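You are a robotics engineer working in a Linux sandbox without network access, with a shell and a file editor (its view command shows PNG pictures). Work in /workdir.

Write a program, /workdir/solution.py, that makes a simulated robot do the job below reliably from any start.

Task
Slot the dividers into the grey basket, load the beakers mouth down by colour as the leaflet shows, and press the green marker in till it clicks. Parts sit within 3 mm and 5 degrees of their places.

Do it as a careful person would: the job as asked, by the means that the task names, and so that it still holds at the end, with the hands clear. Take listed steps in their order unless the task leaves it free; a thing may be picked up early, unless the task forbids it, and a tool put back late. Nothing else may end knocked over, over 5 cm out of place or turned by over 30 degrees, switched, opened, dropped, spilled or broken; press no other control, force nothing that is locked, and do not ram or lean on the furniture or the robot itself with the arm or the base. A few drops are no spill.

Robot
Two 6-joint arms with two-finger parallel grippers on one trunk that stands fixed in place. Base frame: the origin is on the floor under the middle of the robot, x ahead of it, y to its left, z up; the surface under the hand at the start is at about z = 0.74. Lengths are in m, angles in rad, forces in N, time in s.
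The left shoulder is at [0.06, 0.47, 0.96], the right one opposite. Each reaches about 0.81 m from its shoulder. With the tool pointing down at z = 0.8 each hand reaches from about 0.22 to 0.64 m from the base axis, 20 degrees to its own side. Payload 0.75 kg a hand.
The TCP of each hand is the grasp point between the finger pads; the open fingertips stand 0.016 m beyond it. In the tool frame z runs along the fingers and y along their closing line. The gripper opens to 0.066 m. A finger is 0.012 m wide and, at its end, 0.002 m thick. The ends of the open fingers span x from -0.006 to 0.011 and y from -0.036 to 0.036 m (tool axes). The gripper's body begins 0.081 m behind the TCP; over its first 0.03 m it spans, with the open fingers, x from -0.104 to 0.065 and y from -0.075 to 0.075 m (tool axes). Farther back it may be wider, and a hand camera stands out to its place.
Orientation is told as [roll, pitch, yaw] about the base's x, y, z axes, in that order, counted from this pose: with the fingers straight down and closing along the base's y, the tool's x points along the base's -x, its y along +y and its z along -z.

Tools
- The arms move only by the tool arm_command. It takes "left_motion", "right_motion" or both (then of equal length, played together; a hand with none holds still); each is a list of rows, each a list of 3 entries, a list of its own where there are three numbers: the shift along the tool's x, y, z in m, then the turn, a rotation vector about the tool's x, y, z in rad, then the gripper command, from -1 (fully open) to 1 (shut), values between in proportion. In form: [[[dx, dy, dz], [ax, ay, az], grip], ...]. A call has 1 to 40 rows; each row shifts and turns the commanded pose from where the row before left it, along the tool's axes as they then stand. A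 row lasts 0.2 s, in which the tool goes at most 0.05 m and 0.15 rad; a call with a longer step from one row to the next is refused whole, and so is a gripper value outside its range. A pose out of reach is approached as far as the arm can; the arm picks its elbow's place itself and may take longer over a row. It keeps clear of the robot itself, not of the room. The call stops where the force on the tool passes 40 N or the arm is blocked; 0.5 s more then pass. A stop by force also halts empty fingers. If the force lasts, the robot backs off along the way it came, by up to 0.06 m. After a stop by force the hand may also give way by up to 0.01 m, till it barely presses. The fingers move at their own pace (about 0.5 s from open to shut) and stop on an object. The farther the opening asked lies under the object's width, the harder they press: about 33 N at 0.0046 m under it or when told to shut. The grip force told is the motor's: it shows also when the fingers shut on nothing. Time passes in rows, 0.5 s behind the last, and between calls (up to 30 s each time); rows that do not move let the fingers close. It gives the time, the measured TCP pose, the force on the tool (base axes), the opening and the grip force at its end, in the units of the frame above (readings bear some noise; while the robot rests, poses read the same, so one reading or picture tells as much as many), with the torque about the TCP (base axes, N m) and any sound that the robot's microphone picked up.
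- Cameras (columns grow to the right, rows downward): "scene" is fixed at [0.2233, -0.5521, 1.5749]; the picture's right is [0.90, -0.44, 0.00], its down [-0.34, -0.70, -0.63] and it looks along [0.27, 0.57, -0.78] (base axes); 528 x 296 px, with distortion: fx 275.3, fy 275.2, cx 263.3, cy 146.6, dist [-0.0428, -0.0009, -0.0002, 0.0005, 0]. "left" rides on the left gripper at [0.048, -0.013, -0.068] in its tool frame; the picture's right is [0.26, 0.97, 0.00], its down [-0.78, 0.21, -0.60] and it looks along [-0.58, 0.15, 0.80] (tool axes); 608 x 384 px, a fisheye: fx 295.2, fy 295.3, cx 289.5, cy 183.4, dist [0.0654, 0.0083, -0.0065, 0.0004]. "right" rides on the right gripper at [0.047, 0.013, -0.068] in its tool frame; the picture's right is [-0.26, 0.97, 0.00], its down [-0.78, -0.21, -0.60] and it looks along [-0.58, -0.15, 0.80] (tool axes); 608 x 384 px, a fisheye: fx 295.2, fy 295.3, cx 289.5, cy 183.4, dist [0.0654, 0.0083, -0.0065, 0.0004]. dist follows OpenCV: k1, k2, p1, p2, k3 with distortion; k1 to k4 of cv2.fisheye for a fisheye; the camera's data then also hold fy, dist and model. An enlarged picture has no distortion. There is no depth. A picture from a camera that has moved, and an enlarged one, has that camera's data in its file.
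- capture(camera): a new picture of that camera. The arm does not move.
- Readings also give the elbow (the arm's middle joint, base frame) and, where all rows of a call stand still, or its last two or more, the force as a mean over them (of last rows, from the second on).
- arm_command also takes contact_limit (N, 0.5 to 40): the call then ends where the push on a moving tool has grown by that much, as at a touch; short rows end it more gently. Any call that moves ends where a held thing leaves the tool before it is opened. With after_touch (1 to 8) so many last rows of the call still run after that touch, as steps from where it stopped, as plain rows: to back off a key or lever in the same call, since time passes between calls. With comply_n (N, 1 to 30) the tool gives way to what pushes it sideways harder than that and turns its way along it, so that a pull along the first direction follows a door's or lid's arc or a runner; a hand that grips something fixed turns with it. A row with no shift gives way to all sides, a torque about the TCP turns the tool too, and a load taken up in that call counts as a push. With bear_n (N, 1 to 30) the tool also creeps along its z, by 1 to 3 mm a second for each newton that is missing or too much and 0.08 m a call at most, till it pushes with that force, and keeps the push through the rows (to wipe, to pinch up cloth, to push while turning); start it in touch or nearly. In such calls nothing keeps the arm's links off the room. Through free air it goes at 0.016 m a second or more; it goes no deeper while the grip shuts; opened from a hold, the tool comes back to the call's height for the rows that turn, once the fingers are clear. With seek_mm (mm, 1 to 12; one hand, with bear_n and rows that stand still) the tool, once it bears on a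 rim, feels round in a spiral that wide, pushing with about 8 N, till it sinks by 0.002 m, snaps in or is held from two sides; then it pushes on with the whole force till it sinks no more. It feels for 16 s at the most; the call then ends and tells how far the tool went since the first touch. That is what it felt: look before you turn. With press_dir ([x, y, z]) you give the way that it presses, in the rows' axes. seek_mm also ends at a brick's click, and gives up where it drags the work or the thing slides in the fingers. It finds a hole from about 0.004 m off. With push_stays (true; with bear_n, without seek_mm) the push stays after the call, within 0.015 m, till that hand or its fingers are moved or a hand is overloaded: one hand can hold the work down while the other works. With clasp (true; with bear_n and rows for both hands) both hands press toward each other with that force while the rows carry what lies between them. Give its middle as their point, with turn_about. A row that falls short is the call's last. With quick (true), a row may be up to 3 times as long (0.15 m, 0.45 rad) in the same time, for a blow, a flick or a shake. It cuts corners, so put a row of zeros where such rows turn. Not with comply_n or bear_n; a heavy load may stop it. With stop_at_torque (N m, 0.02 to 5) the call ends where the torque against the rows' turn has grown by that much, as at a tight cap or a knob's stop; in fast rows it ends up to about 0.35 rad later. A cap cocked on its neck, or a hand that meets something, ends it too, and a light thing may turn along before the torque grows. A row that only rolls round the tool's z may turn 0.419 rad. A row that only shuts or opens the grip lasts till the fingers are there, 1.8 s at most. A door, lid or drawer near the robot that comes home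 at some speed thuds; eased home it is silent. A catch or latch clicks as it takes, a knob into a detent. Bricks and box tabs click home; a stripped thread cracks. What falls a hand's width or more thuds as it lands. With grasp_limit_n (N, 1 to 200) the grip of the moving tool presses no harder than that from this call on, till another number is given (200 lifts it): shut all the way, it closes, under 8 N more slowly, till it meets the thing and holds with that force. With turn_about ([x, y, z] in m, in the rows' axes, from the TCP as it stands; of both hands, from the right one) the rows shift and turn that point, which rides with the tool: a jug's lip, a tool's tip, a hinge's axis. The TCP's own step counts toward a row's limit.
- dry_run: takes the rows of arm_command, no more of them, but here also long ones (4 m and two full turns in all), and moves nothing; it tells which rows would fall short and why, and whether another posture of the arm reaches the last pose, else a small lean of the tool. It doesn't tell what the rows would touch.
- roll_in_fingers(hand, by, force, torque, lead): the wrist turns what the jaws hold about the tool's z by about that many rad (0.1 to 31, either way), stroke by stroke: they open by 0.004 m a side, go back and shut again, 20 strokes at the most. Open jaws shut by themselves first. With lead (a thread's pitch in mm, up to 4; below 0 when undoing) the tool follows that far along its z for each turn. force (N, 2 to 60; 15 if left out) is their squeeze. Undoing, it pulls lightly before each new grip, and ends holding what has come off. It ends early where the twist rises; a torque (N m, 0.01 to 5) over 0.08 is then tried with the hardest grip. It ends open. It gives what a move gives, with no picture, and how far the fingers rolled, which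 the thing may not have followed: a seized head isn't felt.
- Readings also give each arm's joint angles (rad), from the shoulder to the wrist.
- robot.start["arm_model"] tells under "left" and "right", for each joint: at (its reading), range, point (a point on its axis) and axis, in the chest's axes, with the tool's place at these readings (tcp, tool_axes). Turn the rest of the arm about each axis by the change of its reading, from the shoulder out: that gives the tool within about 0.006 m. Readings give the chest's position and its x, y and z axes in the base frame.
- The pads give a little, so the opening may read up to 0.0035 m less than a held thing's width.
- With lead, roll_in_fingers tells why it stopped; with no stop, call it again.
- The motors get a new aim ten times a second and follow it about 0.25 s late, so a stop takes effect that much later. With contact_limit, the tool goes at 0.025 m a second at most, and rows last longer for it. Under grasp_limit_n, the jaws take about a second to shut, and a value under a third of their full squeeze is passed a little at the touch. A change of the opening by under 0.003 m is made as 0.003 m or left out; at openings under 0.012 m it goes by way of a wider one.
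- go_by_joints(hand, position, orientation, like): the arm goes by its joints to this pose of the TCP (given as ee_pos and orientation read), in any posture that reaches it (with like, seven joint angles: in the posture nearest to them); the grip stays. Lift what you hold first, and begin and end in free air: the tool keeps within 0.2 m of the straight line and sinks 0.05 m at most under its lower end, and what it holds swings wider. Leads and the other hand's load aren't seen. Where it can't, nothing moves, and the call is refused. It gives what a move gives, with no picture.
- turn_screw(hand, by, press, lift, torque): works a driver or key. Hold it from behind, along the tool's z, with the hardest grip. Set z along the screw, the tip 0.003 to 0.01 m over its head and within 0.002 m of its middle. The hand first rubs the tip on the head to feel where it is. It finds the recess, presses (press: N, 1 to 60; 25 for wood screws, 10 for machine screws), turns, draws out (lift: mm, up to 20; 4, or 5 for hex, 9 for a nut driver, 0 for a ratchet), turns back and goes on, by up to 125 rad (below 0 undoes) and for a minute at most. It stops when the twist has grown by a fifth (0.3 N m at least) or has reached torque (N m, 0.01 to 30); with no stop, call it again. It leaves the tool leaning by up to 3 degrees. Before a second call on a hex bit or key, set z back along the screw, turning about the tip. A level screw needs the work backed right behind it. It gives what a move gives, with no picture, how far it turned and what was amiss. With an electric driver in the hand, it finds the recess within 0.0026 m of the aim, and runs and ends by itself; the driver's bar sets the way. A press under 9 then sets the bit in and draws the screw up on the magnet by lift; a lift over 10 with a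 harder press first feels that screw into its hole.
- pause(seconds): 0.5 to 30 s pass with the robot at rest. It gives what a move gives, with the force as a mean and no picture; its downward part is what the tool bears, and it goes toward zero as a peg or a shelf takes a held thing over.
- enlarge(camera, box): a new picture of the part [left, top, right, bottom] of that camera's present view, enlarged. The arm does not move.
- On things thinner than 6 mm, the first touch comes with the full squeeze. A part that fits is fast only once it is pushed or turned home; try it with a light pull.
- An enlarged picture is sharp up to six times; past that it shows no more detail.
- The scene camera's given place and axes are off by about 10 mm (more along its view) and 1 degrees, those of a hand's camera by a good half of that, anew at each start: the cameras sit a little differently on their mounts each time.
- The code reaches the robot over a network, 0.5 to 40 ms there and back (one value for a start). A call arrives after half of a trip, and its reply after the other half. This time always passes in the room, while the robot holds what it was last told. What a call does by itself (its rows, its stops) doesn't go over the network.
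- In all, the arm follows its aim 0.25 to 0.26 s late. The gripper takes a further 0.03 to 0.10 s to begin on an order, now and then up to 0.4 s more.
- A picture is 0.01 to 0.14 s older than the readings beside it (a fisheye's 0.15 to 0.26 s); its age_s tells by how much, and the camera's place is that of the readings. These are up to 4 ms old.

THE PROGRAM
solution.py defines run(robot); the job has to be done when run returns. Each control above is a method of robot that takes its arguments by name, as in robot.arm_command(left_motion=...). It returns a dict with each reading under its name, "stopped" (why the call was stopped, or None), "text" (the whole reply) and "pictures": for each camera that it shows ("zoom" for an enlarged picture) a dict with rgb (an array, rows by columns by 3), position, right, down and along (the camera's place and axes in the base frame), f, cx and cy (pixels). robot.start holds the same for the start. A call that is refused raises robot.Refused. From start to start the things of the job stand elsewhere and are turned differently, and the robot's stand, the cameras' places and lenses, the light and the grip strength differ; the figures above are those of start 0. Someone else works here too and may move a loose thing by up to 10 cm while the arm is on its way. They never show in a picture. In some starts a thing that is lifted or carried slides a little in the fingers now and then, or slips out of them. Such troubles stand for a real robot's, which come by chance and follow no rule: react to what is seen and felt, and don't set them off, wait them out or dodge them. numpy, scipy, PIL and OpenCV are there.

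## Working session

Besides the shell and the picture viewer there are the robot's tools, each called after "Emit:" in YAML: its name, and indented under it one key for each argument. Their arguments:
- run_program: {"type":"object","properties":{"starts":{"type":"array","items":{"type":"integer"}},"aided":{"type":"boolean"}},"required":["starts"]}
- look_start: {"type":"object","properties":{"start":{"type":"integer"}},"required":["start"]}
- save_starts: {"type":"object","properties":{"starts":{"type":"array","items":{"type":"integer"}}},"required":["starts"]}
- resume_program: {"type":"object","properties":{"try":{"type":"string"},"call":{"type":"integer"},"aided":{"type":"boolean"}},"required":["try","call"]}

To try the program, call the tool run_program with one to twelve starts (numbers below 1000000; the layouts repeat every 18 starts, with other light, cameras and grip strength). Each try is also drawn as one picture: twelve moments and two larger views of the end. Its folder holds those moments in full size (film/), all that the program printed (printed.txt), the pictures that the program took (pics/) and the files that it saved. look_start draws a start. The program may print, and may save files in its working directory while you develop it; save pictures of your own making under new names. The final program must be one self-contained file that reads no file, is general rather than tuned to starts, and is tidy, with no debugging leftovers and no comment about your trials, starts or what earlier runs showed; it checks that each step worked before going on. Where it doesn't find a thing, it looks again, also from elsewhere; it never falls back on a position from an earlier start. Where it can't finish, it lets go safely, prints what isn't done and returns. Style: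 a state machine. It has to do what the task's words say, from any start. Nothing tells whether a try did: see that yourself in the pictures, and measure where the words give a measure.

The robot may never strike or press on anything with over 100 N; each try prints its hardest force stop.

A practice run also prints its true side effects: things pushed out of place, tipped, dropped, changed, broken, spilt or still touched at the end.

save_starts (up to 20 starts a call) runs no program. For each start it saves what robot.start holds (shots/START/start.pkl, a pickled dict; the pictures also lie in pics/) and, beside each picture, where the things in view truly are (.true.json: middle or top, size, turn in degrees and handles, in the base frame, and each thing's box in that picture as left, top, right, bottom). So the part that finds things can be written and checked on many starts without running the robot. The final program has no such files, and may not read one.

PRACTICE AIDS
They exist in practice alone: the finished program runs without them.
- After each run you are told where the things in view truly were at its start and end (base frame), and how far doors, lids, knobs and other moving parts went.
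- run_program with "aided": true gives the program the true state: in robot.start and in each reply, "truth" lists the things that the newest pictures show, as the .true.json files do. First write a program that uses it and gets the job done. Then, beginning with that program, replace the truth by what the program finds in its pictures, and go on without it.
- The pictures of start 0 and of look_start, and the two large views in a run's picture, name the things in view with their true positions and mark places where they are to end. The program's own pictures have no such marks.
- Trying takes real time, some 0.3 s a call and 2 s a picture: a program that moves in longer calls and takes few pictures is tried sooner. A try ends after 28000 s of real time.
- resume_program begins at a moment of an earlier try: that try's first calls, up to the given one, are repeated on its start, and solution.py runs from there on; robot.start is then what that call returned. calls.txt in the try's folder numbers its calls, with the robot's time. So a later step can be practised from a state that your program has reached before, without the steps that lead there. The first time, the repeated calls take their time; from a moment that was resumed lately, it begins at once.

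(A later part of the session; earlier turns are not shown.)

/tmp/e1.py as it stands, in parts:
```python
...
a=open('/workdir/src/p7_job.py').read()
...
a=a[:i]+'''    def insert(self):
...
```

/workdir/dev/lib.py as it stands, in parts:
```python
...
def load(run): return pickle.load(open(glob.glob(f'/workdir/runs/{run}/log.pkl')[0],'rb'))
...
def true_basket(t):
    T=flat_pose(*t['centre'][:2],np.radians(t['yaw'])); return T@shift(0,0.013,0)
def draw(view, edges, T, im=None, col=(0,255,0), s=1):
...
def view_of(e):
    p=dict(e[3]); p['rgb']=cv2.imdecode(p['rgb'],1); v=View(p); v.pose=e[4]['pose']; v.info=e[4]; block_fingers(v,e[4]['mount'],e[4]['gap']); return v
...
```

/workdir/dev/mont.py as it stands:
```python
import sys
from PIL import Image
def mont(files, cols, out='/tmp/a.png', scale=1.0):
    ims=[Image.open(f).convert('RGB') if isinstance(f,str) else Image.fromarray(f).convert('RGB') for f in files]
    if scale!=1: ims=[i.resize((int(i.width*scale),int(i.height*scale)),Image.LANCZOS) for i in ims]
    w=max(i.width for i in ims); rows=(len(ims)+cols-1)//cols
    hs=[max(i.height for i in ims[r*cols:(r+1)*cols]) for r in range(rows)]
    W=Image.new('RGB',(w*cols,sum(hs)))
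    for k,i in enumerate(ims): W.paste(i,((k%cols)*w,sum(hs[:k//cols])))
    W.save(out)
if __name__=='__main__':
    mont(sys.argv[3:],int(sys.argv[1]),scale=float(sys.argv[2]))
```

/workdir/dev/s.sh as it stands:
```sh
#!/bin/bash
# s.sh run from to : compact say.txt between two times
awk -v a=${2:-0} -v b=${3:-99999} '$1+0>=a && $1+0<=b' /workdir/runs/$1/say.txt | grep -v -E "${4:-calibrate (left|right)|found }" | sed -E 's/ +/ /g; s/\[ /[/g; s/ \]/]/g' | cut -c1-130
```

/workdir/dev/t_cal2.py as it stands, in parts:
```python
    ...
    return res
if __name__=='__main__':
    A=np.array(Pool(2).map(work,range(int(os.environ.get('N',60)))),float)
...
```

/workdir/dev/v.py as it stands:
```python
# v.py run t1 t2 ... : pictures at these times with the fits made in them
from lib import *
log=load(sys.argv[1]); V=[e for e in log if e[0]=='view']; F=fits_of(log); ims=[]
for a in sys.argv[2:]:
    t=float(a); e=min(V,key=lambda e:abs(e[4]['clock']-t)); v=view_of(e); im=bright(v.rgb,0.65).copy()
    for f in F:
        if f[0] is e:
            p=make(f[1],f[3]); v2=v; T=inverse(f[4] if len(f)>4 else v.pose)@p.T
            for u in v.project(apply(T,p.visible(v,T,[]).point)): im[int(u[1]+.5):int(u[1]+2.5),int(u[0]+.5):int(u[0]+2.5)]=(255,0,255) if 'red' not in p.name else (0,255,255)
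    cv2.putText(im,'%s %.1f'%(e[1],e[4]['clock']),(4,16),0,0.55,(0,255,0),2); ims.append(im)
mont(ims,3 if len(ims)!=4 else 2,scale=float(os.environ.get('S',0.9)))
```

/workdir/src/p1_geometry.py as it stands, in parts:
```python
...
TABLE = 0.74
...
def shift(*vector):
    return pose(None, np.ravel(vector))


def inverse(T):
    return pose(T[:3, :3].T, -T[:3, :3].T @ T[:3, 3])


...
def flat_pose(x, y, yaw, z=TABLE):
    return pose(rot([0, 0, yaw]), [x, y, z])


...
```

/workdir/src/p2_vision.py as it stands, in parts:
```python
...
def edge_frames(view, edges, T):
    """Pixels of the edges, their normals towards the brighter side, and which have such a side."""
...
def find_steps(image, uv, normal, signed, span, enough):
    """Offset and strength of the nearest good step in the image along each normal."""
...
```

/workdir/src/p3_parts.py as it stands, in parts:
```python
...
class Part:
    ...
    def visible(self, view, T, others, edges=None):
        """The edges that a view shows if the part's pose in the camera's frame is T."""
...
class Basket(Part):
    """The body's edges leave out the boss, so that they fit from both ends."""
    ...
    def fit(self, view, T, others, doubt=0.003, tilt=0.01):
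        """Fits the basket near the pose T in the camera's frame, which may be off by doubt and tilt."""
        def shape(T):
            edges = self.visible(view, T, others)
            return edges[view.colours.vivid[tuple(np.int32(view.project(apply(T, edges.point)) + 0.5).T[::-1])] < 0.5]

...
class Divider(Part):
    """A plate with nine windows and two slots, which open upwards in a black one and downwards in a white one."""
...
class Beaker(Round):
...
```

View /tmp/a.png

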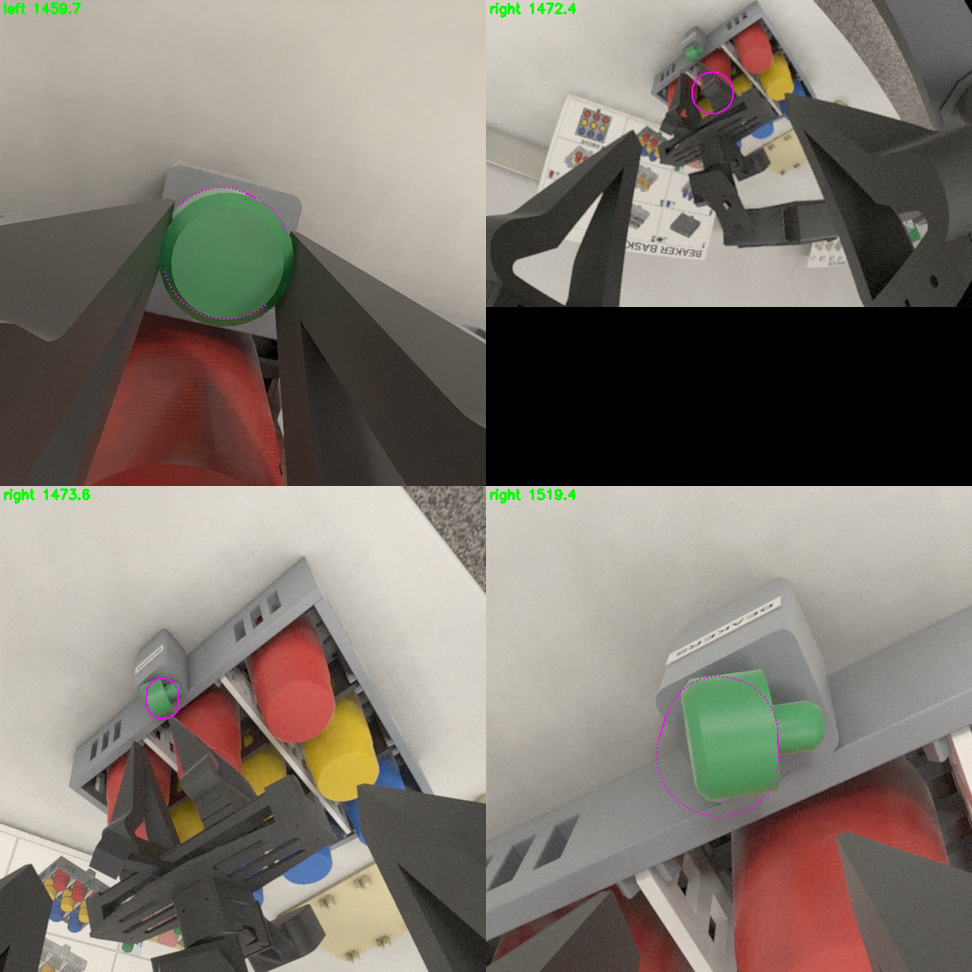

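```bash
cd /workdir/dev && cat wrap.py | head -80; cat t_tr.py; python3 t_tr.py 020_start38 1452.2 1459.7 1472.4 | grep -i -E 'marker|^1' | head; sed -n 1,60p ../src/p1_geometry.py
```

```text
# ---- development only: log of everything ----
import pickle, traceback, time as _time, sys as _sys
LOG = []
def note(*a):
    LOG.append(('note',) + a)
_look = Arm.look
def _logged_look(self, box=None):
    v = _look(self, box)
    LOG.append(('view', self.side, _sys._getframe(1).f_code.co_name + '/' + _sys._getframe(2).f_code.co_name, SPY.picture, dict(pose=v.pose.copy(), mount=self.mount.copy(), gap=self.gap, q=self.q.copy(), tool=self.tool, clock=self.reply['clock']), SPY.truth))
    return v
Arm.look = _logged_look
class Spy:
    def __init__(s, robot):
        s.robot, s.start, s.Refused = robot, robot.start, robot.Refused
        s.truth = robot.start.get('truth'); s.picture = None; s.clock = 0; s.known = {}
    def __getattr__(s, name):
        f = getattr(s.robot, name)
        def call(**kw):
            if s.clock > 2600: raise RuntimeError('too long')
            r = f(**kw)
            if r.get('pictures'):
                s.picture = dict(list(r['pictures'].values())[0]); s.truth = r.get('truth')
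                s.picture['rgb'] = cv2.imencode('.png', s.picture['rgb'])[1]
            else:
                s.clock = r.get('clock', s.clock)
                LOG.append(('call', name, {k: (v if 'motion' not in k else len(v)) for k, v in kw.items()}, {k: v for k, v in r.items() if k not in ('pictures', 'truth')}))
                extra = [l for l in r['text'].split('\n') if l.split(':')[0].split('_')[0].split(' ')[0] not in ('clock', 'left', 'right', 'chest', 'stops') or 'short' in l]
                if extra or r.get('stopped'): say('  [%s %s]' % (list(kw)[0][:5], ' | '.join(extra)[:200]))
            return r
        return call
_lines = []
def say(*a):
    np.set_printoptions(precision=2, suppress=True, linewidth=200)
    _lines.append('%6.1f ' % SPY.clock + ' '.join(str(x) for x in a)); note('say', _lines[-1])
    if a[0] in ('placed', 'RECOVER') and SPY.start.get('truth'): _truth()
def _truth():
    t = SPY.robot.capture(camera='scene').get('truth') or []
    for x in t: SPY.known[x['name']] = x
    note('truth', t); return t
def _verdict():
    t = _truth(); b = [x for x in SPY.known.values() if 'basket' in x['name']][0]
    B = flat_pose(*b['centre'][:2], np.radians(b['yaw'])) @ shift(0, 0.013, 0); out = []
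    for seat in SEATS:
        c, k = seat.name.split(); up = {'divider': 0.022, 'beaker': 0.044, 'marker': 0.0025}[k]
        want = apply(B @ seat.T, up * UP); near = [x for x in SPY.known.values() if c in x['name'] and k in x['name']]
        x = min(near, key=lambda x: np.linalg.norm(x['centre'] - want)) if near else None
        out.append('?' if x is None else '%.1f%s%s' % (1e3 * np.linalg.norm(x['centre'] - want), '/%d' % x['tilt'] if x['tilt'] > 1 else '', '' if any(x is y for y in t) else '?'))
    say('TRUTH', ' '.join(out))
_run = run
def run(robot):
    global SPY
    SPY = Spy(robot); t0 = _time.time()
    try:
        _run(SPY)
    except Exception:
        say(traceback.format_exc()); print(traceback.format_exc()[-600:])
    finally:
        if robot.start.get('truth'):
            try: _verdict()
            except Exception: say(traceback.format_exc())
        say('wall %.0f' % (_time.time() - t0))
        LOG.append(('start', {k: v for k, v in robot.start.items() if k != 'pictures'}))
        pickle.dump(LOG, open('log.pkl', 'wb')); open('say.txt', 'w').write('\n'.join(_lines) + '\n')
# t_tr.py run t... : true poses in the basket's frame
from lib import *
log=load(sys.argv[1]); ts=[float(a) for a in sys.argv[2:]]; known={}
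for e in log:
    if e[0]!='view' or not e[5]: continue
    for t in e[5]: known[t['name']]=t
    if ts and e[4]['clock']>=ts[0]-0.05:
        ts.pop(0); b=[t for t in known.values() if 'basket' in t['name']][0]; B=true_basket(b); print('t',e[4]['clock'],b['centre'],b['yaw'])
        for t in known.values():
            p=apply(inverse(B),t['centre'])*1e3
            if abs(p[0])<130 and abs(p[1])<150 and t is not b: print('   ',t['name'],np.round(p,1),'yaw',round(t['yaw']-b['yaw'],1),'tilt',t['tilt'],'' if any(t is u for u in e[5]) else '(old)')
    green marker [   2.4 -121.7  126. ] yaw 34.0 tilt 1 
    green marker [   1.9 -123.8   72. ] yaw 34.0 tilt 1 
    green marker [  -2.5 -122.9   62. ] yaw 63.0 tilt 80 
"""Slots four dividers into the basket, loads nine beakers by colour and presses the marker home.

The joint readings are only roughly right, so every grasp and every insertion is aimed with the
camera of the hand that does it: models of the parts are fitted to the edges in its pictures.
"""
import collections
import enum
import functools
import itertools

import cv2
import numpy as np
from scipy.spatial.transform import Rotation

# ----------------------------------------------------------------------------------------------
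# Dimensions (m)
# ----------------------------------------------------------------------------------------------

TABLE = 0.74

# Basket frame: origin on the table under the middle of the floor, the marker's boss towards -y.
BASKET_HALF = np.array([0.1175, 0.110])
WALL = 0.007
RIM = 0.052
FLOOR = 0.006
GRID_PITCH = np.array([0.015, 0.014])
GRID_HOLE = np.array([0.0098, 0.0089])
CELL_PITCH = np.array([0.075, 0.070])
BOSS = np.array([[-0.015, -0.136, 0.0], [0.015, -0.110, RIM]])
SOCKET = np.array([0.0, -0.123, RIM])
SOCKET_RADIUS = 0.00475

# Divider frame: origin in the middle of the lower edge, x along it, z up.
DIVIDER_LENGTH = {'black': 0.219, 'white': 0.204}
DIVIDER_PITCH = {'black': 0.075, 'white': 0.070}
DIVIDER_HEIGHT = 0.044
DIVIDER_THICKNESS = 0.004
STAND_HALF = np.array([0.085, 0.100])
STAND_PITCH = 0.052
STAND_FLOOR = 0.006

# Beaker and marker frames: origin in the middle of the mouth or of the cap's underside, z up.
BEAKER_PROFILE = ((0.02845, 0.0), (0.0256, 0.056), (0.0238, 0.072), (0.02265, 0.0865), (0.0216, 0.088))
CAP_PROFILE = ((0.011, 0.0), (0.011, 0.013), (0.009, 0.015))
PIN_LENGTH = 0.010
MARKER_STROKE = 0.006
BLOCK_HEIGHT = 0.014

# In the tool's frame: the point between the pads at which things are held, and the end of the shut fingers.
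PINCH = np.array([0.0015, 0.0, 0.011])
FINGERTIP = np.array([0.002, 0.0, 0.0155])

UP = np.array([0.0, 0.0, 1.0])
TOOL_DOWN = np.diag([-1.0, 1.0, -1.0])
HALF_TURN = np.diag([-1.0, -1.0, 1.0, 1.0])


# ----------------------------------------------------------------------------------------------
# Rigid transforms
# ----------------------------------------------------------------------------------------------
```

```bash
cd /workdir/dev && cat lib.py | head -70; S=1.5 python3 v.py 020_start38 1452.2 1459.7; python3 - <<'E'
import cv2
im=cv2.imread('/tmp/a.png'); print(im.shape); h=im.shape[0]
cv2.imwrite('/tmp/a.png', np.hstack([im[h//4:3*h//4+40, h//4-40:3*h//4], im[h//4:3*h//4+40, h+h//4-40:h+3*h//4]])) if (np:=__import__('numpy')) else 0
E
```

```text
import sys, pickle, glob, time
sys.path.insert(0,'/workdir/dev')
for _f in sorted(glob.glob('/workdir/src/p*.py')): exec(compile(open(_f).read(), _f, 'exec'))
from mont import mont
np.set_printoptions(precision=2,suppress=True,linewidth=170)
def load(run): return pickle.load(open(glob.glob(f'/workdir/runs/{run}/log.pkl')[0],'rb'))
def rpose(r,h): return pose(Rotation.from_euler('xyz', r[h + '_orientation']).as_matrix() @ TOOL_DOWN, r[h + '_ee_pos'])
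def true_basket(t):
    T=flat_pose(*t['centre'][:2],np.radians(t['yaw'])); return T@shift(0,0.013,0)
def draw(view, edges, T, im=None, col=(0,255,0), s=1):
    if im is None:
        im=view.rgb.copy(); im[view.blocked>0]=im[view.blocked>0]*0.7+np.array([40,0,40])
        if s!=1: im=cv2.resize(im,None,fx=s,fy=s,interpolation=cv2.INTER_CUBIC)
    uv=view.project(apply(T,edges.point))
    for u in uv[view.inside(uv,1)]:
        u=np.round((u+0.5)*s-0.5).astype(int); im[u[1],u[0]]=col
        if s>1: im[u[1]:u[1]+2,u[0]:u[0]+2]=col
    return im
CAMERA_MOUNT = {'left': pose(rot([-0.54395, -0.4188, 1.26416]), [0.0474, -0.0126, -0.0678]),
                'right': pose(rot([-0.44819, -0.5825, 1.75955]), [0.0474, 0.0126, -0.0678])}
def last(s='*'): return sorted(glob.glob(f'/workdir/runs/*_start{s}'))[-1].split('/')[-1]
def view_of(e):
    p=dict(e[3]); p['rgb']=cv2.imdecode(p['rgb'],1); v=View(p); v.pose=e[4]['pose']; v.info=e[4]; block_fingers(v,e[4]['mount'],e[4]['gap']); return v
def fits_of(log):
    out=[];v=None
    for e in log:
        if e[0]=='view': v=e
        if e[0]=='note' and e[1]=='part': out.append((v,)+e[2:])
    return out
def make(name,T):
    return Divider(name.split()[0],T) if 'divider' in name else Marker(T) if 'marker' in name else Beaker(name.split()[0],T)
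def bright(im,g=0.6): return np.uint8(255*(im/255.)**g)
import os
def say(*a):
    if os.environ.get('V'): print(*a)
def note(*a): pass
(912, 2736, 3)
```

View /tmp/a.png

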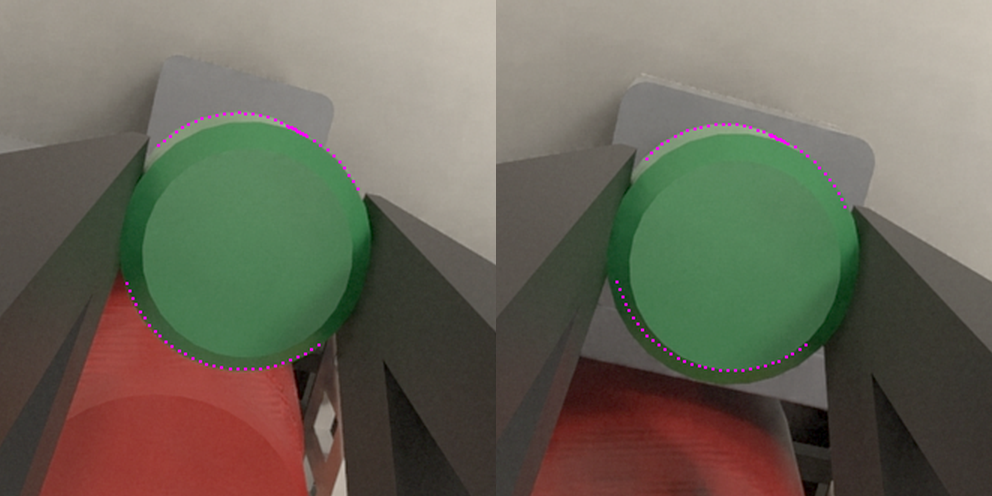

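```bash
cd /workdir && dev/s.sh 020_start43 1505 1550 'settle|sight' | cut -c1-200; dev/s.sh 020_start43 1800 1865 'settle|sight' | cut -c1-200; dev/s.sh 020_start43 2028 2092 'settle|sight' | cut -c1-200; echo; dev/s.sh 020_start47 1025 1090 'settle|sight' | cut -c1-200
```

```text
1510.5 gap 46.5 [-0.47 -0.37 0.45 -2.55 -0.51 1.46]
1512.0 SET
1521.8 basket right 0.62 122 [0.17 0.08 0.32 -1.81 -0.05 1.46]
1521.8 basket right 0.62 123 [0.17 0.09 0.42 -2.01 -0.09 1.99]
1523.2 basket left 0.61 245 [0.17 0.11 -1.18 -1.02 -0.4 -1.62]
1523.2 basket left 0.54 222 [-0.8 -0.16 -0.58 0.26 0.57 4.92]
1523.2 TROUBLE the basket is not where it was
1523.2 RECOVER
1534.2 basket left 0.74 255 [-0.21 -0.42 -0.31 -2.17 1.54 0.72]
1534.2 CHOOSE
1534.2 SET
1548.2 basket right 0.63 124 [0.27 0.44 0.5 -3.36 0.34 1.79]
1548.2 basket right 0.63 125 [0.27 0.44 0.54 -3.39 0.4 1.92]
1549.7 basket left 0.59 230 [0.52 0.27 -1.09 -2.08 -0.86 -4.47]
1549.7 basket left 0.48 186 [-0.93 0.19 -0.59 -1. 0.98 4.23]
1549.7 TROUBLE the basket is not where it was
1549.7 RECOVER
1808.3 gap 20.5 [0.42 -0.38 2.4 0.56 -1.9 2.94]
1809.8 INSERT
1821.9 basket left 0.65 102 [-1.25 0.04 -0.97 -1.21 1.27 -0.33]
1821.9 basket left 0.66 102 [-1.26 0.04 -0.98 -1.25 1.2 -0.21]
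1823.3 held left 1.00 68 [0.34 0.04 -0.05 0.1 4.69 -0.]
1827.5 basket left 0.70 70 [-0.15 0.23 0.02 0.34 -0.37 -0.02]
1827.5 basket left 0.70 70 [-0.17 0.24 0. 0.36 -0.32 0.06]
1828.9 basket right 0.58 145 [1.29 1.06 -0.62 -1.86 -1.39 -0.05]
1828.9 basket right 0.35 91 [4.57 2.38 -2.82 -0.15 -0.23 1.34]
1828.9 TROUBLE the basket is not where it was
1828.9 RECOVER
1841.0 basket right 0.66 127 [1.81 0.37 -0.4 -3.35 0.04 -1.09]
1841.0 basket right 0.65 125 [1.79 0.38 -0.41 -3.38 0.03 -1.23]
1843.8 hunt basket ['0.70 173', '0.36 306', '0.45 41', '0.21 201', '0.35 26', '0.18 175', '0.29 23', '0.20 199', '0.23 33', '0.18 
1843.8 basket right 0.58 151 [0.38 -2.26 -0.26 3.95 -2.3 2.05]
1843.8 basket right 0.60 138 [0.13 6.8 -1.77 0.35 0.18 0.02]
1843.8 CHOOSE
1843.8 INSERT
1861.4 basket left 0.62 95 [-0.7 -1.04 -0.37 -0.93 0.61 0.46]
1861.4 basket left 0.62 96 [-0.72 -1.03 -0.38 -0.86 0.68 0.53]
1862.8 basket right 0.52 169 [0.27 2.44 -2.9 1.61 -2.79 -7.28]
1862.8 basket right 0.58 190 [0.52 -0.1 0.74 -3.62 -0.16 1.65]
1862.8 TROUBLE the basket is not where it was
1862.8 RECOVER
2028.6 basket right 0.64 170 [0.98 1.02 -0.81 -3.47 -1.69 -4.15]
2028.6 basket right 0.62 165 [0.9 1.46 -1.26 -2.6 -1.98 -6.55]
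2028.6 TROUBLE the basket is not where it was
2028.6 RECOVER
2040.6 basket right 0.72 137 [1.37 0.2 -0.55 -3.56 0.33 -1.88]
2040.6 CHOOSE
2040.6 INSERT
2056.0 basket left 0.68 111 [-2.08 -0.27 -0.74 -2.9 1.39 3.68]
2057.2 held left 1.00 69 [-0.06 -0.04 0.08 -0.71 1.2 -0.]
2061.4 basket left 0.70 70 [0.43 0.09 -0.17 0.54 -0.16 -2.72]
2061.4 basket left 0.73 73 [0.47 0.07 -0.18 0.46 -0.13 -3.03]
2062.8 held left 0.94 65 [0.51 0.14 -0.36 2.27 74.67 -0.]
2073.4 in [-1.33 1.76 -8.27 8.81 7.51 0.41]
2075.5 PRESS
2079.2 basket left 0.73 96 [0.99 -0.51 0.52 2. -2.39 -1.8]
2079.2 socket 0.07 9 [-0.01 0.09 1.81]
2080.4 basket right 0.91 240 [0.46 1.49 0.65 -1.74 -0.95 0.23]
2080.4 socket 0.00 0 [-0. 0. 0.]
2080.4 TROUBLE the marker has not clicked
2080.4 RECOVER
2091.2 basket left 0.74 169 [0.13 0.05 -0.91 -0.97 1.42 0.79]
2091.2 socket 0.00 0 [0. 0. -0.]
2091.2 CHOOSE
2091.2 INSPECT

1036.2 gap 46.9 [-0.29 -0.11 -0.53 3.31 3.45 -3.31]
1037.7 SET
1049.9 basket right 0.00 0 [-0. 0. 0. 0. 0. 0.]
1049.9 basket right 0.00 0 [-0. 0. 0. 0. 0. 0.]
1051.0 basket left 0.58 390 [0.42 0.68 -1.78 0.22 -2.17 2.84]
1051.0 basket left 0.61 398 [0.39 0.51 -1.58 -1.91 -3.36 -3.35]
1051.0 TROUBLE the basket is not where it was
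1051.0 RECOVER
1061.8 basket left 0.62 430 [-0.67 0.37 -0.91 -2.64 0.31 2.15]
1061.8 basket left 0.62 432 [-0.66 0.37 -0.92 -2.4 0.2 2.7]
1064.7 hunt basket ['0.62 419', '0.30 332', '0.60 378', '0.53 477', '0.47 275', '0.25 234', '0.41 233', '0.21 239', '0.39 275', '0
1070.2 hunt basket ['0.69 384', '0.48 341', '0.42 235', '0.27 234', '0.69 353', '0.58 425', '0.19 111', '0.21 173', '0.21 117', '0
1070.2 basket left 0.69 389 [-0.55 -0.63 -1.54 -0. -2.18 -0.22]
1070.2 CHOOSE
1070.2 SET
1085.9 basket right 0.00 0 [-0. 0. 0. 0. 0. 0.]
1085.9 basket right 0.00 0 [-0. 0. 0. 0. 0. 0.]
1087.0 basket left 0.60 377 [0.27 0.69 -1.54 -2.4 -3.09 -3.97]
1087.0 basket left 0.61 377 [0.26 0.7 -1.52 -2.42 -3.64 -4.8]
1087.0 TROUBLE the basket is not where it was
1087.0 RECOVER
```

```bash
cd /workdir && cat src/p2_vision.py
```

```text
# ----------------------------------------------------------------------------------------------
# Pictures and edge models
# ----------------------------------------------------------------------------------------------

def lookup(image, uv):
    """Interpolated values of an image at any array of pixel positions."""
    flat = np.float32(uv).reshape(-1, 2)
    count = len(flat)
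    grid = np.zeros((-(-count // 1024) * 1024 + 1024, 2), np.float32)
    grid[:count] = flat
    values = cv2.remap(image, grid.reshape(-1, 1024, 2), None, cv2.INTER_LINEAR, borderMode=cv2.BORDER_REPLICATE)
    return values.reshape((-1,) + image.shape[2:])[:count].reshape(uv.shape[:-1] + image.shape[2:])


class View:
    """A picture, its lens, the camera's pose and a mask of the pixels that are not to be used."""

    def __init__(self, picture):
        self.rgb = picture['rgb']
        self.size = np.array(self.rgb.shape[1::-1])
        self.focal = np.array([picture['f'], picture.get('fy', picture['f'])])
        self.centre = np.array([picture['cx'], picture['cy']])
        self.lens = picture.get('model')
        self.dist = picture.get('dist')
        axes = np.transpose([picture['right'], picture['down'], picture['along']])
        self.pose = pose(Rotation.from_matrix(axes).as_matrix(), picture['position'])
        self.log_rgb = np.log(cv2.GaussianBlur(np.float32(self.rgb), (0, 0), 0.7) + 8)
        self.grey = np.log(cv2.GaussianBlur(np.float32(self.rgb).mean(2), (0, 0), 0.7) + 15)
        self.blocked, self.height_doubt = np.zeros(self.rgb.shape[:2], np.uint8), 0.0025

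    def colours(self):
        return Colours(self)

    def _stretch(self, t):
        k, t2 = self.dist, t * t
        if self.lens == 'fisheye':
            return 1 + t2 * (k[0] + t2 * (k[1] + t2 * (k[2] + t2 * k[3])))
        return 1 + np.minimum(t2, 2) * (k[0] + np.minimum(t2, 2) * k[1]) if self.lens else 1

    def project(self, points):
        """Pixels of points given in the camera's frame."""
        r = np.hypot(points[..., 0], points[..., 1]) + 1e-12
        if self.lens == 'fisheye':
            t = np.minimum(np.arctan2(r, points[..., 2]), 1.8)
        else:
            t = r / np.maximum(points[..., 2], 1e-4)
        return points[..., :2] * (t * self._stretch(t) / r)[..., None] * self.focal + self.centre

    def rays(self, uv):
        """Unit directions of pixels, in the camera's frame."""
        xy = (np.asarray(uv, float) - self.centre) / self.focal
        r = np.linalg.norm(xy, axis=-1, keepdims=True) + 1e-12
        t = r
        for _ in range(8):
            t = r / self._stretch(t)
        angle = t if self.lens == 'fisheye' else np.arctan(t)
        return np.concatenate([xy / r * np.sin(angle), np.cos(angle)], -1)

    def pixels_of(self, points):
        """Pixels of points given in the base frame."""
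        return self.project(apply(inverse(self.pose), points))

    def ground(self, uv, z):
        """Where pixels meet the level plane at height z, in the base frame."""
        rays = self.rays(uv) @ self.pose[:3, :3].T
        return self.pose[:3, 3] + rays * ((z - self.pose[2, 3]) / np.minimum(rays[..., 2:], -1e-3))

    def overlooks(self, point, steepness=0.4):
        """Whether a point is near enough, and seen steeply enough, for the view to be trusted about it."""
        way = self.pose[:3, 3] - point
        return np.linalg.norm(way) < min(0.55, way[2] / steepness)

    def inside(self, uv, margin=4):
        return np.all((uv >= margin) & (uv < self.size - 1 - margin), -1)

    def usable(self, uv):
        return self.inside(uv) & (lookup(self.blocked, uv) == 0)

    def outline(self, points):
        """Mask of the convex hull of points given in the camera's frame."""
        i, j = np.triu_indices(len(points), 1)
        steps = np.linspace(0, 1, 9)[:, None, None]
        dense = (points[i] + steps * (points[j] - points[i])).reshape(-1, 3)
        dense = dense[dense[:, 2] > 0.003]
        mask = np.zeros_like(self.blocked)
        if len(dense) > 2:
            cv2.fillConvexPoly(mask, cv2.convexHull(np.int32(np.clip(self.project(dense), -4000, 4000))), 255)
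        return mask

    def block(self, mask, margin=4):
        disc = cv2.getStructuringElement(cv2.MORPH_ELLIPSE, (2 * margin + 1,) * 2)
        self.blocked |= cv2.dilate(np.uint8(mask > 0) * 255, disc)


class Edges:
    """Sample points on the edges of a part, in its own frame.

    Each has a direction, the normal of the face that must look at the camera (or zeros), the way to
    its brighter side (or zeros) and a weight for telling the right match from a wrong one.
    """

    def __init__(self, rows=None):
        self.rows = np.zeros((0, 13)) if rows is None else rows

    point = property(lambda self: self.rows[:, 0:3])
    along = property(lambda self: self.rows[:, 3:6])
    face = property(lambda self: self.rows[:, 6:9])
    bright = property(lambda self: self.rows[:, 9:12])
    weight = property(lambda self: self.rows[:, 12])

    def __len__(self):
        return len(self.rows)

    def __getitem__(self, index):
        return Edges(self.rows[index])

    def __add__(self, other):
        return Edges(np.vstack([self.rows, other.rows]))

    def moved(self, T):
        turned = [v @ T[:3, :3].T for v in (self.along, self.face, self.bright)]
        return Edges(np.column_stack([apply(T, self.point), *turned, self.weight]))

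    def line(self, a, b, step, face=(0, 0, 0), bright=(0, 0, 0), weight=1.0):
        a, b = np.array(a, float), np.array(b, float)
        count = max(1, round(np.linalg.norm(b - a) / step))
        points = a + (np.arange(count)[:, None] + 0.5) / count * (b - a)
        rest = np.tile(np.r_[unit(b - a), face, bright, weight], (count, 1))
        self.rows = np.vstack([self.rows, np.hstack([points, rest])])

    def add(self, points, along, bright=(0, 0, 0), weight=1.0):
        rows = np.zeros((len(points), 13))
        rows[:, 0:3], rows[:, 3:6], rows[:, 9:12], rows[:, 12] = points, along, bright, weight
        self.rows = np.vstack([self.rows, rows])

    def rectangle(self, centre, u, v, step, face, outside=0, weight=1.0):
        """Sides of centre +-u +-v; outside is 1 if the outside is the brighter, -1 if the darker."""
        centre, u, v = (np.array(x, float) for x in (centre, u, v))
        for out, side in ((u, v), (-u, v), (v, u), (-v, u)):
            self.line(centre + out - side, centre + out + side, step, face, outside * unit(out), weight)

    def arc(self, radius, z, angles, outside=0):
        out = heading(angles)
        self.add(radius * out + z * UP, heading(angles + np.pi / 2), outside * out)


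def edge_frames(view, edges, T):
    """Pixels of the edges, their normals towards the brighter side, and which have such a side."""
    placed = edges.moved(T)
    uv = view.project(placed.point)
    tangent = unit(view.project(placed.point + 1e-4 * placed.along) - uv)
    normal = tangent[:, ::-1] * [-1, 1]
    side = ((view.project(placed.point + 1e-4 * placed.bright) - uv) * normal).sum(1)
    return uv, normal * np.where(side < 0, -1, 1)[:, None], edges.bright.any(1)


def find_steps(image, uv, normal, signed, span, enough):
    """Offset and strength of the nearest good step in the image along each normal."""
    offsets = np.arange(-span - 1.5, span + 1.6, 0.5)
    line = uv[:, None] + normal[:, None] * offsets[:, None]
    tangent = (normal[:, ::-1] * [-1, 1])[:, None]
    profile = sum(lookup(image, line + k * tangent) for k in (-1.3, 0, 1.3)) / 3
    slope, offsets = profile[:, 3:] - profile[:, :-3], offsets[1:-2] + 0.25
    slope = np.where(signed[:, None], slope, np.abs(slope))
    peak = (slope[:, 1:-1] >= slope[:, :-2]) & (slope[:, 1:-1] > slope[:, 2:])
    merit = peak * np.clip(slope[:, 1:-1], 0, enough) * np.exp(-0.5 * (offsets[1:-1] / span) ** 2)
    rows, best = np.arange(len(uv)), merit.argmax(1) + 1
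    before, top, after = (slope[rows, best + k] for k in (-1, 0, 1))
    fine = 0.25 * (before - after) / np.minimum(before - 2 * top + after, -1e-9)
    return offsets[best] + np.clip(fine, -0.5, 0.5), np.where(merit.max(1) > 0, top, 0)


def pose_jacobian(view, points, normal, T):
    """Change of the points' pixels along their normals with a small motion in the part's frame."""
    uv = view.project(apply(T, points))
    slope = np.stack([((view.project(apply(T, points + 1e-5 * e)) - uv) * normal).sum(1) for e in np.eye(3)], 1) / 1e-5
    return np.hstack([slope, np.cross(points, slope)])


class Fit:
    """A part's pose in the camera's frame, how sure it is, and the share of edges that matched."""

    def __init__(self, T, information=np.zeros((6, 6)), match=0.0, count=0):
        self.T, self.information, self.match, self.count = T, information, match, count


def best_fit(fits):
    return max(fits, key=lambda fit: fit.match, default=Fit(np.eye(4)))


def sureness(*sigma):
    """The information matrix of a pose with these doubts along and about its axes."""
    return np.diag(np.array(sigma, float) ** -2)


def fit_edges(view, shape, T, sigma, spans, image=None, faint=0.025, enough=0.2):
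    """Refines the pose T of a part in the camera's frame; sigma tells how far T may be off.

    shape(T) gives the edges that are to be seen at a pose.
    """
    image = view.grey if image is None else image
    start, prior = T, sureness(*sigma) if np.ndim(sigma) == 1 else sigma
    information, match, count = np.zeros((6, 6)), 0.0, 0
    for span in spans:
        edges = shape(T)
        if len(edges) < 8:
            return Fit(T)
        uv, normal, signed = edge_frames(view, edges, T)
        offset, strength = find_steps(image, uv, normal, signed, span, enough)
        target, found = uv + normal * offset[:, None], strength > faint
        for _ in range(4):
            error = ((target - view.project(apply(T, edges.point))) * normal).sum(1)
            weight = found / (1 + (error / (0.3 * span)) ** 2) ** 2 / max(0.6, 0.4 * span) ** 2
            J = pose_jacobian(view, edges.point, normal, T)
            information = J.T @ (J * weight[:, None])
            pull = J.T @ (weight * error) - prior @ pose_vector(inverse(start) @ T)
            T = T @ small_pose(np.linalg.solve(information + prior, pull))
        good = found & (np.abs(error) < 0.8 * view.focal[0] / 300)
        match, count = good @ edges.weight / edges.weight.sum(), int(good.sum())
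    return Fit(T, information, match, count)


def search_edges(view, edges, T, moves, blur, image=None, enough=0.15):
    """Scores poses T @ move by the contrast that they put under the edges."""
    image = cv2.GaussianBlur(view.grey if image is None else image, (0, 0), blur)
    slopes = np.dstack([cv2.Sobel(image, cv2.CV_32F, *d) for d in ((1, 0), (0, 1))]) * blur * 0.31
    slopes[view.blocked > 0] = 0
    slopes[[0, -1]] = slopes[:, [0, -1]] = 0
    _, normal, signed = edge_frames(view, edges, T)
    scores = []
    for chunk in np.array_split(T @ moves, 1 + len(moves) * len(edges) // 200000):
        points = np.einsum('kij,nj->kni', chunk[:, :3, :3], edges.point) + chunk[:, None, :3, 3]
        slope = lookup(slopes, view.project(points))
        across = (slope * normal).sum(-1)
        sideways = np.abs((slope * normal[:, ::-1] * [-1, 1]).sum(-1))
        merit = np.clip(np.where(signed, across, np.abs(across)) - sideways, -enough, enough)
        scores.append(merit @ edges.weight / edges.weight.sum() / enough)
    return np.concatenate(scores)


def level_moves(reach, step, swing=0.0, swing_step=1.0):
    """A lattice of shifts and turns in a part's level plane."""
    ticks = np.arange(-round(reach / step), round(reach / step) + 1) * step
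    turns = np.arange(-round(swing / swing_step), round(swing / swing_step) + 1) * swing_step
    x, y, yaw = (m.ravel() for m in np.meshgrid(ticks, ticks, turns))
    moves = np.tile(np.eye(4), (len(x), 1, 1))
    moves[:, :3, :3] = rot(np.outer(yaw, UP))
    moves[:, 0, 3], moves[:, 1, 3] = x, y
    return moves


def best_apart(moves, scores, count, distance):
    """The best moves that lie at least some way from each other."""
    chosen, scores = [], scores.copy()
    for _ in range(count):
        best = scores.argmax()
        if scores[best] == -np.inf:
            break
        chosen.append(moves[best])
        scores[np.linalg.norm(moves[:, :3, 3] - moves[best, :3, 3], axis=1) < distance] = -np.inf
    return chosen


class Plan:
    """A view laid out on a level plane of the base frame: rows along x, columns along y."""

    def __init__(self, view, z, low=(0.10, -0.70), high=(0.95, 0.85), step=0.004):
        self.low, self.step = np.array(low), step
        x, y = np.meshgrid(*(np.arange(a, b, step) for a, b in zip(low, high)), indexing='ij')
        points = apply(inverse(view.pose), np.dstack([x, y, np.full_like(x, z)]))
        self.uv = view.project(points)
        self.seen = view.usable(self.uv) & (points[..., 2] > 0.02)

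    def of(self, image):
        return lookup(image, self.uv) * self.seen

    def match(self, image, template, half, yaws, count, apart, least):
        """Best (x, y, yaw) for a pattern template(x, y) of the given half size."""
        ticks = np.arange(-round(half / self.step), round(half / self.step) + 1) * self.step
        x, y = np.meshgrid(ticks, ticks, indexing='ij')
        scores = []
        for yaw in yaws:
            kernel = np.float32(template(x * np.cos(yaw) + y * np.sin(yaw), y * np.cos(yaw) - x * np.sin(yaw)))
            kernel /= kernel[kernel > 0].sum()
            scores.append(cv2.filter2D(np.float32(image), -1, kernel, borderType=cv2.BORDER_CONSTANT))
        best, which = np.max(scores, 0), np.argmax(scores, 0)
        cells = [tuple(np.int32((spot - self.low) / self.step + 0.5)) for spot in self.peaks(best, count, apart, least)]
        return [(*(self.low + np.array(cell) * self.step), yaws[which[cell]]) for cell in cells]

    def peaks(self, score, count, apart, least):
        """The (x, y) of the highest scores that lie some way apart."""
        score, found = np.float32(score).copy(), []
        while len(found) < count and score.max() > least:
            i, j = np.unravel_index(score.argmax(), score.shape)
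            found.append(self.low + np.array([i, j]) * self.step)
            cv2.circle(score, (int(j), int(i)), round(apart / self.step), -1e9, -1)
        return found


class Colours:
    """A view's colours, taken against the table's so that light and colour cast drop out."""

    def __init__(self, view):
        rgb = view.log_rgb
        level = rgb.mean(2)
        plain = (np.ptp(rgb, axis=2) < 0.4) & (view.blocked == 0)
        plain &= level >= np.percentile(level[plain], 75) if plain.any() else True
        table = np.median(rgb[plain], 0) if plain.any() else np.full(3, 5.2)
        self.level = level - table.mean()
        red, green, blue = np.moveaxis(rgb - table, 2, 0)
        self.strength = {'red': red - np.maximum(green, blue) - np.abs(green - blue),
                         'yellow': np.minimum(red, green + 0.2) - blue,
                         'blue': blue - red,
                         'green': green - np.maximum(red, blue)}
        self.vivid = np.ptp(rgb - table, axis=2)
        self.cold = blue - red
        light = cv2.GaussianBlur(np.float32(view.rgb / (np.exp(table) - 8)) ** 1.5, (0, 0), 0.7)
        red, green, blue = np.moveaxis(light, 2, 0)
        self.excess = {'red': red - green, 'yellow': green - blue, 'blue': blue - red, 'green': green - red}

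    def mask(self, colour):
        """The pixels that have a colour, also where glare makes it pale."""
        strength = self.strength[colour] / {'red': 0.35, 'yellow': 0.8, 'blue': 0.55, 'green': 0.22}[colour]
        return (strength > 1) | ((strength > 0.3) & (self.excess[colour] > 0.36))


def brink_lengths(view, lines):
    """For some lines on the table, the length along which a view shows table behind and darker ground before them."""
    y = np.arange(-0.3, 0.45, 0.01)
    sides = [np.column_stack([np.full_like(y, x), y, 0 * y]) for x in (0.005, -0.005, -0.02)]
    uv = view.pixels_of(np.einsum('kij,snj->skni', lines[:, :3, :3], np.array(sides)) + lines[:, None, :3, 3])
    behind, *before = lookup(view.colours.level, uv)
    return 0.01 * (view.usable(uv).all(0) & (behind > -0.3) & (np.max(before, 0) < behind - 0.18)).sum(1)


# ----------------------------------------------------------------------------------------------
# The fingers, as the hand's own camera sees them
# ----------------------------------------------------------------------------------------------

# One finger in the tool's frame, y counted outwards from the tip's inner face.
FINGER_LINES = (((0.01399, 0.01397, -0.01246), (0.00842, 0.00239, 0.01453)),
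                ((0.00485, 0.0001, 0.01544), (-0.00355, 0.0001, 0.01462)),
                ((-0.00179, 0.00021, 0.01349), (-0.02196, 0.00583, -0.04258)))
FINGER_HULLS = (((0.007, 0, 0.016), (0.007, 0.0025, 0.016), (-0.003, 0, 0.016), (0.015, 0.016, -0.016),
                 (0.016, 0.003, -0.016), (-0.026, 0.007, -0.05), (-0.026, 0.03, -0.05), (0.018, 0.03, -0.05)),
                tuple((x, y, z) for x, z in ((0.015, -0.016), (0.024, -0.028), (0.027, -0.037), (0.022, -0.05),
                                             (0.02, -0.075), (-0.026, -0.075), (-0.026, -0.05))
                      for y in (0.005, 0.016 if z > -0.02 else 0.03)))


def finger_points(points, side, gap):
    return (np.array(points) + [0, gap / 2, 0]) * [1, side, 1]


def block_fingers(view, mount, gap):
    for side in (-1, 1):
        for hull in FINGER_HULLS:
            view.block(view.outline(apply(inverse(mount), finger_points(hull, side, gap))), 5)


def finger_edges(gap):
    edges = Edges()
    for side in (-1, 1):
        for line, step, out in zip(FINGER_LINES, (0.002, 0.0011, 0.0024), ((0, side, 1), UP, (-1, -side, 0))):
            a, b = finger_points(line, side, gap)
            edges.line(a + 0.08 * (b - a), b - 0.08 * (b - a), step, bright=out)
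    return edges


def fit_mount(view, nominal, gap):
    """The tool's pose in the camera's frame, from the outline of the open fingers."""
    edges, T = finger_edges(gap), inverse(nominal)
    ticks = np.arange(-12, 13) * 0.001
    moves = np.array([shift(nominal[:3, :3] @ [x, y, 1.8 * z]) for x, y, z in itertools.product(ticks, repeat=3)])
    T = T @ moves[search_edges(view, edges, T, moves, 1.8, enough=0.6).argmax()]
    return fit_edges(view, lambda T: edges, T, [0.004] * 3 + [0.008] * 3, (4, 2.5, 1.5, 1.5), faint=0.1, enough=0.6)
```

```bash
cd /workdir/dev && cat > t_m.py <<'E'
# t_m.py run:t ... : basket edges matched (green) / not (magenta), scene from truth
from lib import *
def scene_of(log, e):
    known={}
    for x in log:
        if x[0]=='view' and x[5]:
            for t in x[5]: known[t['name']]=t
        if x[0]=='note' and x[1]=='truth':
            for t in x[2]: known[t['name']]=t
        if x is e: break
    b=[t for t in known.values() if 'basket' in t['name']][0]; parts=[]
    for t in known.values():
        c=[c for c in ('blue','yellow','red','black','white','green') if c in t['name']]
        if not c: continue
        if 'beaker' in t['name']: parts.append(Beaker(c[0],flat_pose(*t['centre'][:2],0,0)@shift(0,0,t['centre'][2]-0.044-TABLE)))
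        if 'divider' in t['name']: parts.append(Divider(c[0],flat_pose(*t['centre'][:2],np.radians(t['yaw'])+(np.pi/2 if t['size'][1]>t['size'][0] else 0),0)@shift(0,0,t['centre'][2]-0.022-TABLE)))
    return Basket(true_basket(b)),parts
if __name__=='__main__':
    ims=[]
    for a in sys.argv[1:]:
        run,t=a.split(':'); log=load(run); t=float(t); e=min([e for e in log if e[0]=='view'],key=lambda e:abs(e[4]['clock']-t)); v=view_of(e)
        b,parts=scene_of(log,e); f=b.fit(v,inverse(v.pose)@b.T,parts,0.004,0.004)
        ed=b.visible(v,f.T,parts); uv,n,s=edge_frames(v,ed,f.T); off,st=find_steps(v.grey,uv,n,s,1.2,0.2); ok=(np.abs(off)<0.8)&(st>0.025)
        im=draw(v,ed[ok],f.T,None,(0,255,0),2); im=draw(v,ed[~ok&(st>0.025)],f.T,im,(255,0,255),2); im=draw(v,ed[st<=0.025],f.T,im,(0,255,255),2)
        c=np.int32(np.clip(uv.mean(0)*2,[260,230],v.size*2-[260,230])); im=im[c[1]-230:c[1]+230,c[0]-260:c[0]+260].copy()
        cv2.putText(im,'%s %.2f %d'%(a,f.match,f.count),(4,16),0,0.55,(0,0,255),2); ims.append(im)
    mont(ims,2)
E
python3 t_m.py 020_start47:1051 020_start47:1061.8 020_start43:1523.2 020_start43:1828.9
```

```text
(no output)
```

View /tmp/a.png

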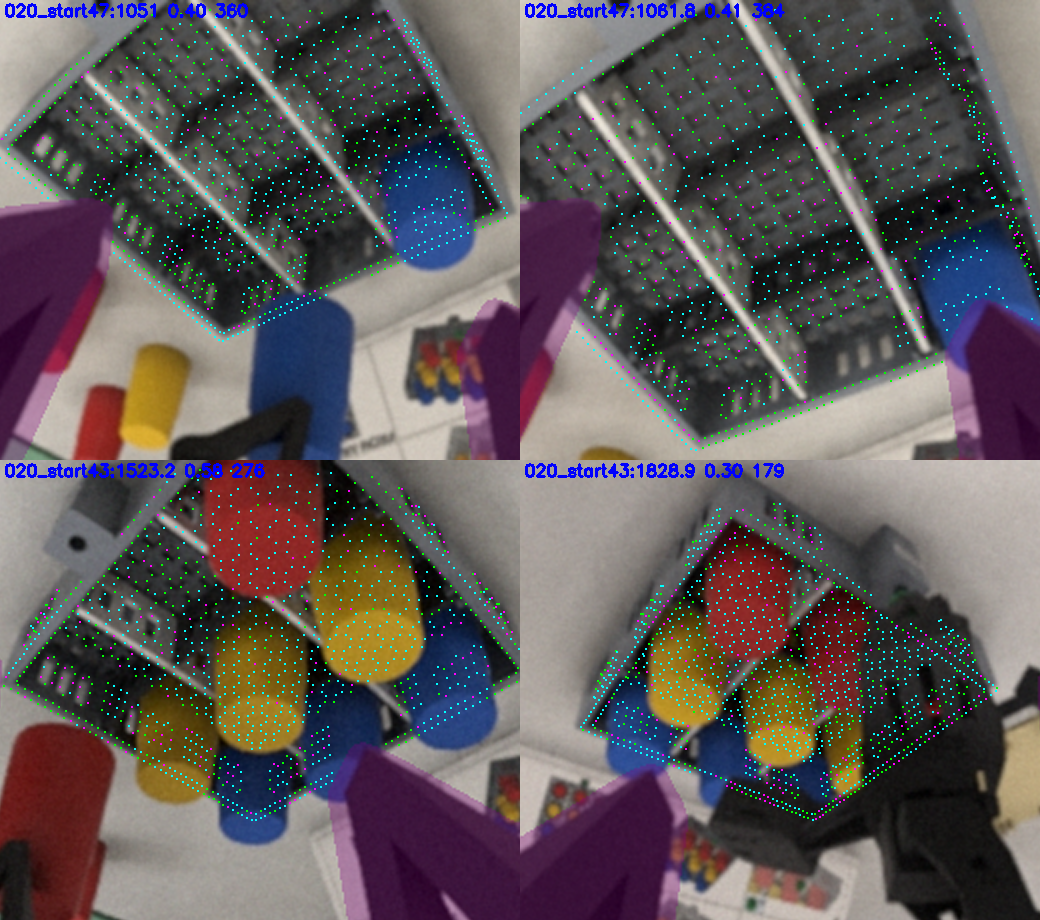

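```bash
cd /workdir/dev && sed -n 60,150p ../src/p1_geometry.py | grep -A4 -E 'def (flat_pose|tool_pose|levelled|about|lean_of)' ; sed -i "s/flat_pose(\*t\['centre'\]\[:2\],0,0)@shift(0,0,t\['centre'\]\[2\]-0.044-TABLE)/flat_pose(*t['centre'][:2],0,t['centre'][2]-0.044)/; s/else 0),0)@shift(0,0,t\['centre'\]\[2\]-0.022-TABLE)/else 0),t['centre'][2]-0.022)/" t_m.py; python3 t_m.py 020_start47:1051 020_start47:1061.8 020_start43:1523.2 020_start43:1828.9
```

```text
def flat_pose(x, y, yaw, z=TABLE):
    return pose(rot([0, 0, yaw]), [x, y, z])


def yaw_of(T):
--
def lean_of(T):
    return np.arccos(np.clip(T[2, 2], -1, 1))


def apply(T, points):
--
def levelled(T, z=TABLE):
    return flat_pose(T[0, 3], T[1, 3], yaw_of(T), z)


def about(pivot, T):
    """The motion T, taken about a pivot instead of the origin."""
    return shift(pivot) @ T @ shift(-np.asarray(pivot))


--
def tool_pose(point, yaw, tilt):
    """The pinch at a point, the fingers swung by tilt from straight down towards yaw and closing across that."""
    R = rot([0, 0, yaw]) @ rot([0, -tilt, 0]) @ TOOL_DOWN
    return pose(R, point - R @ PINCH)
```

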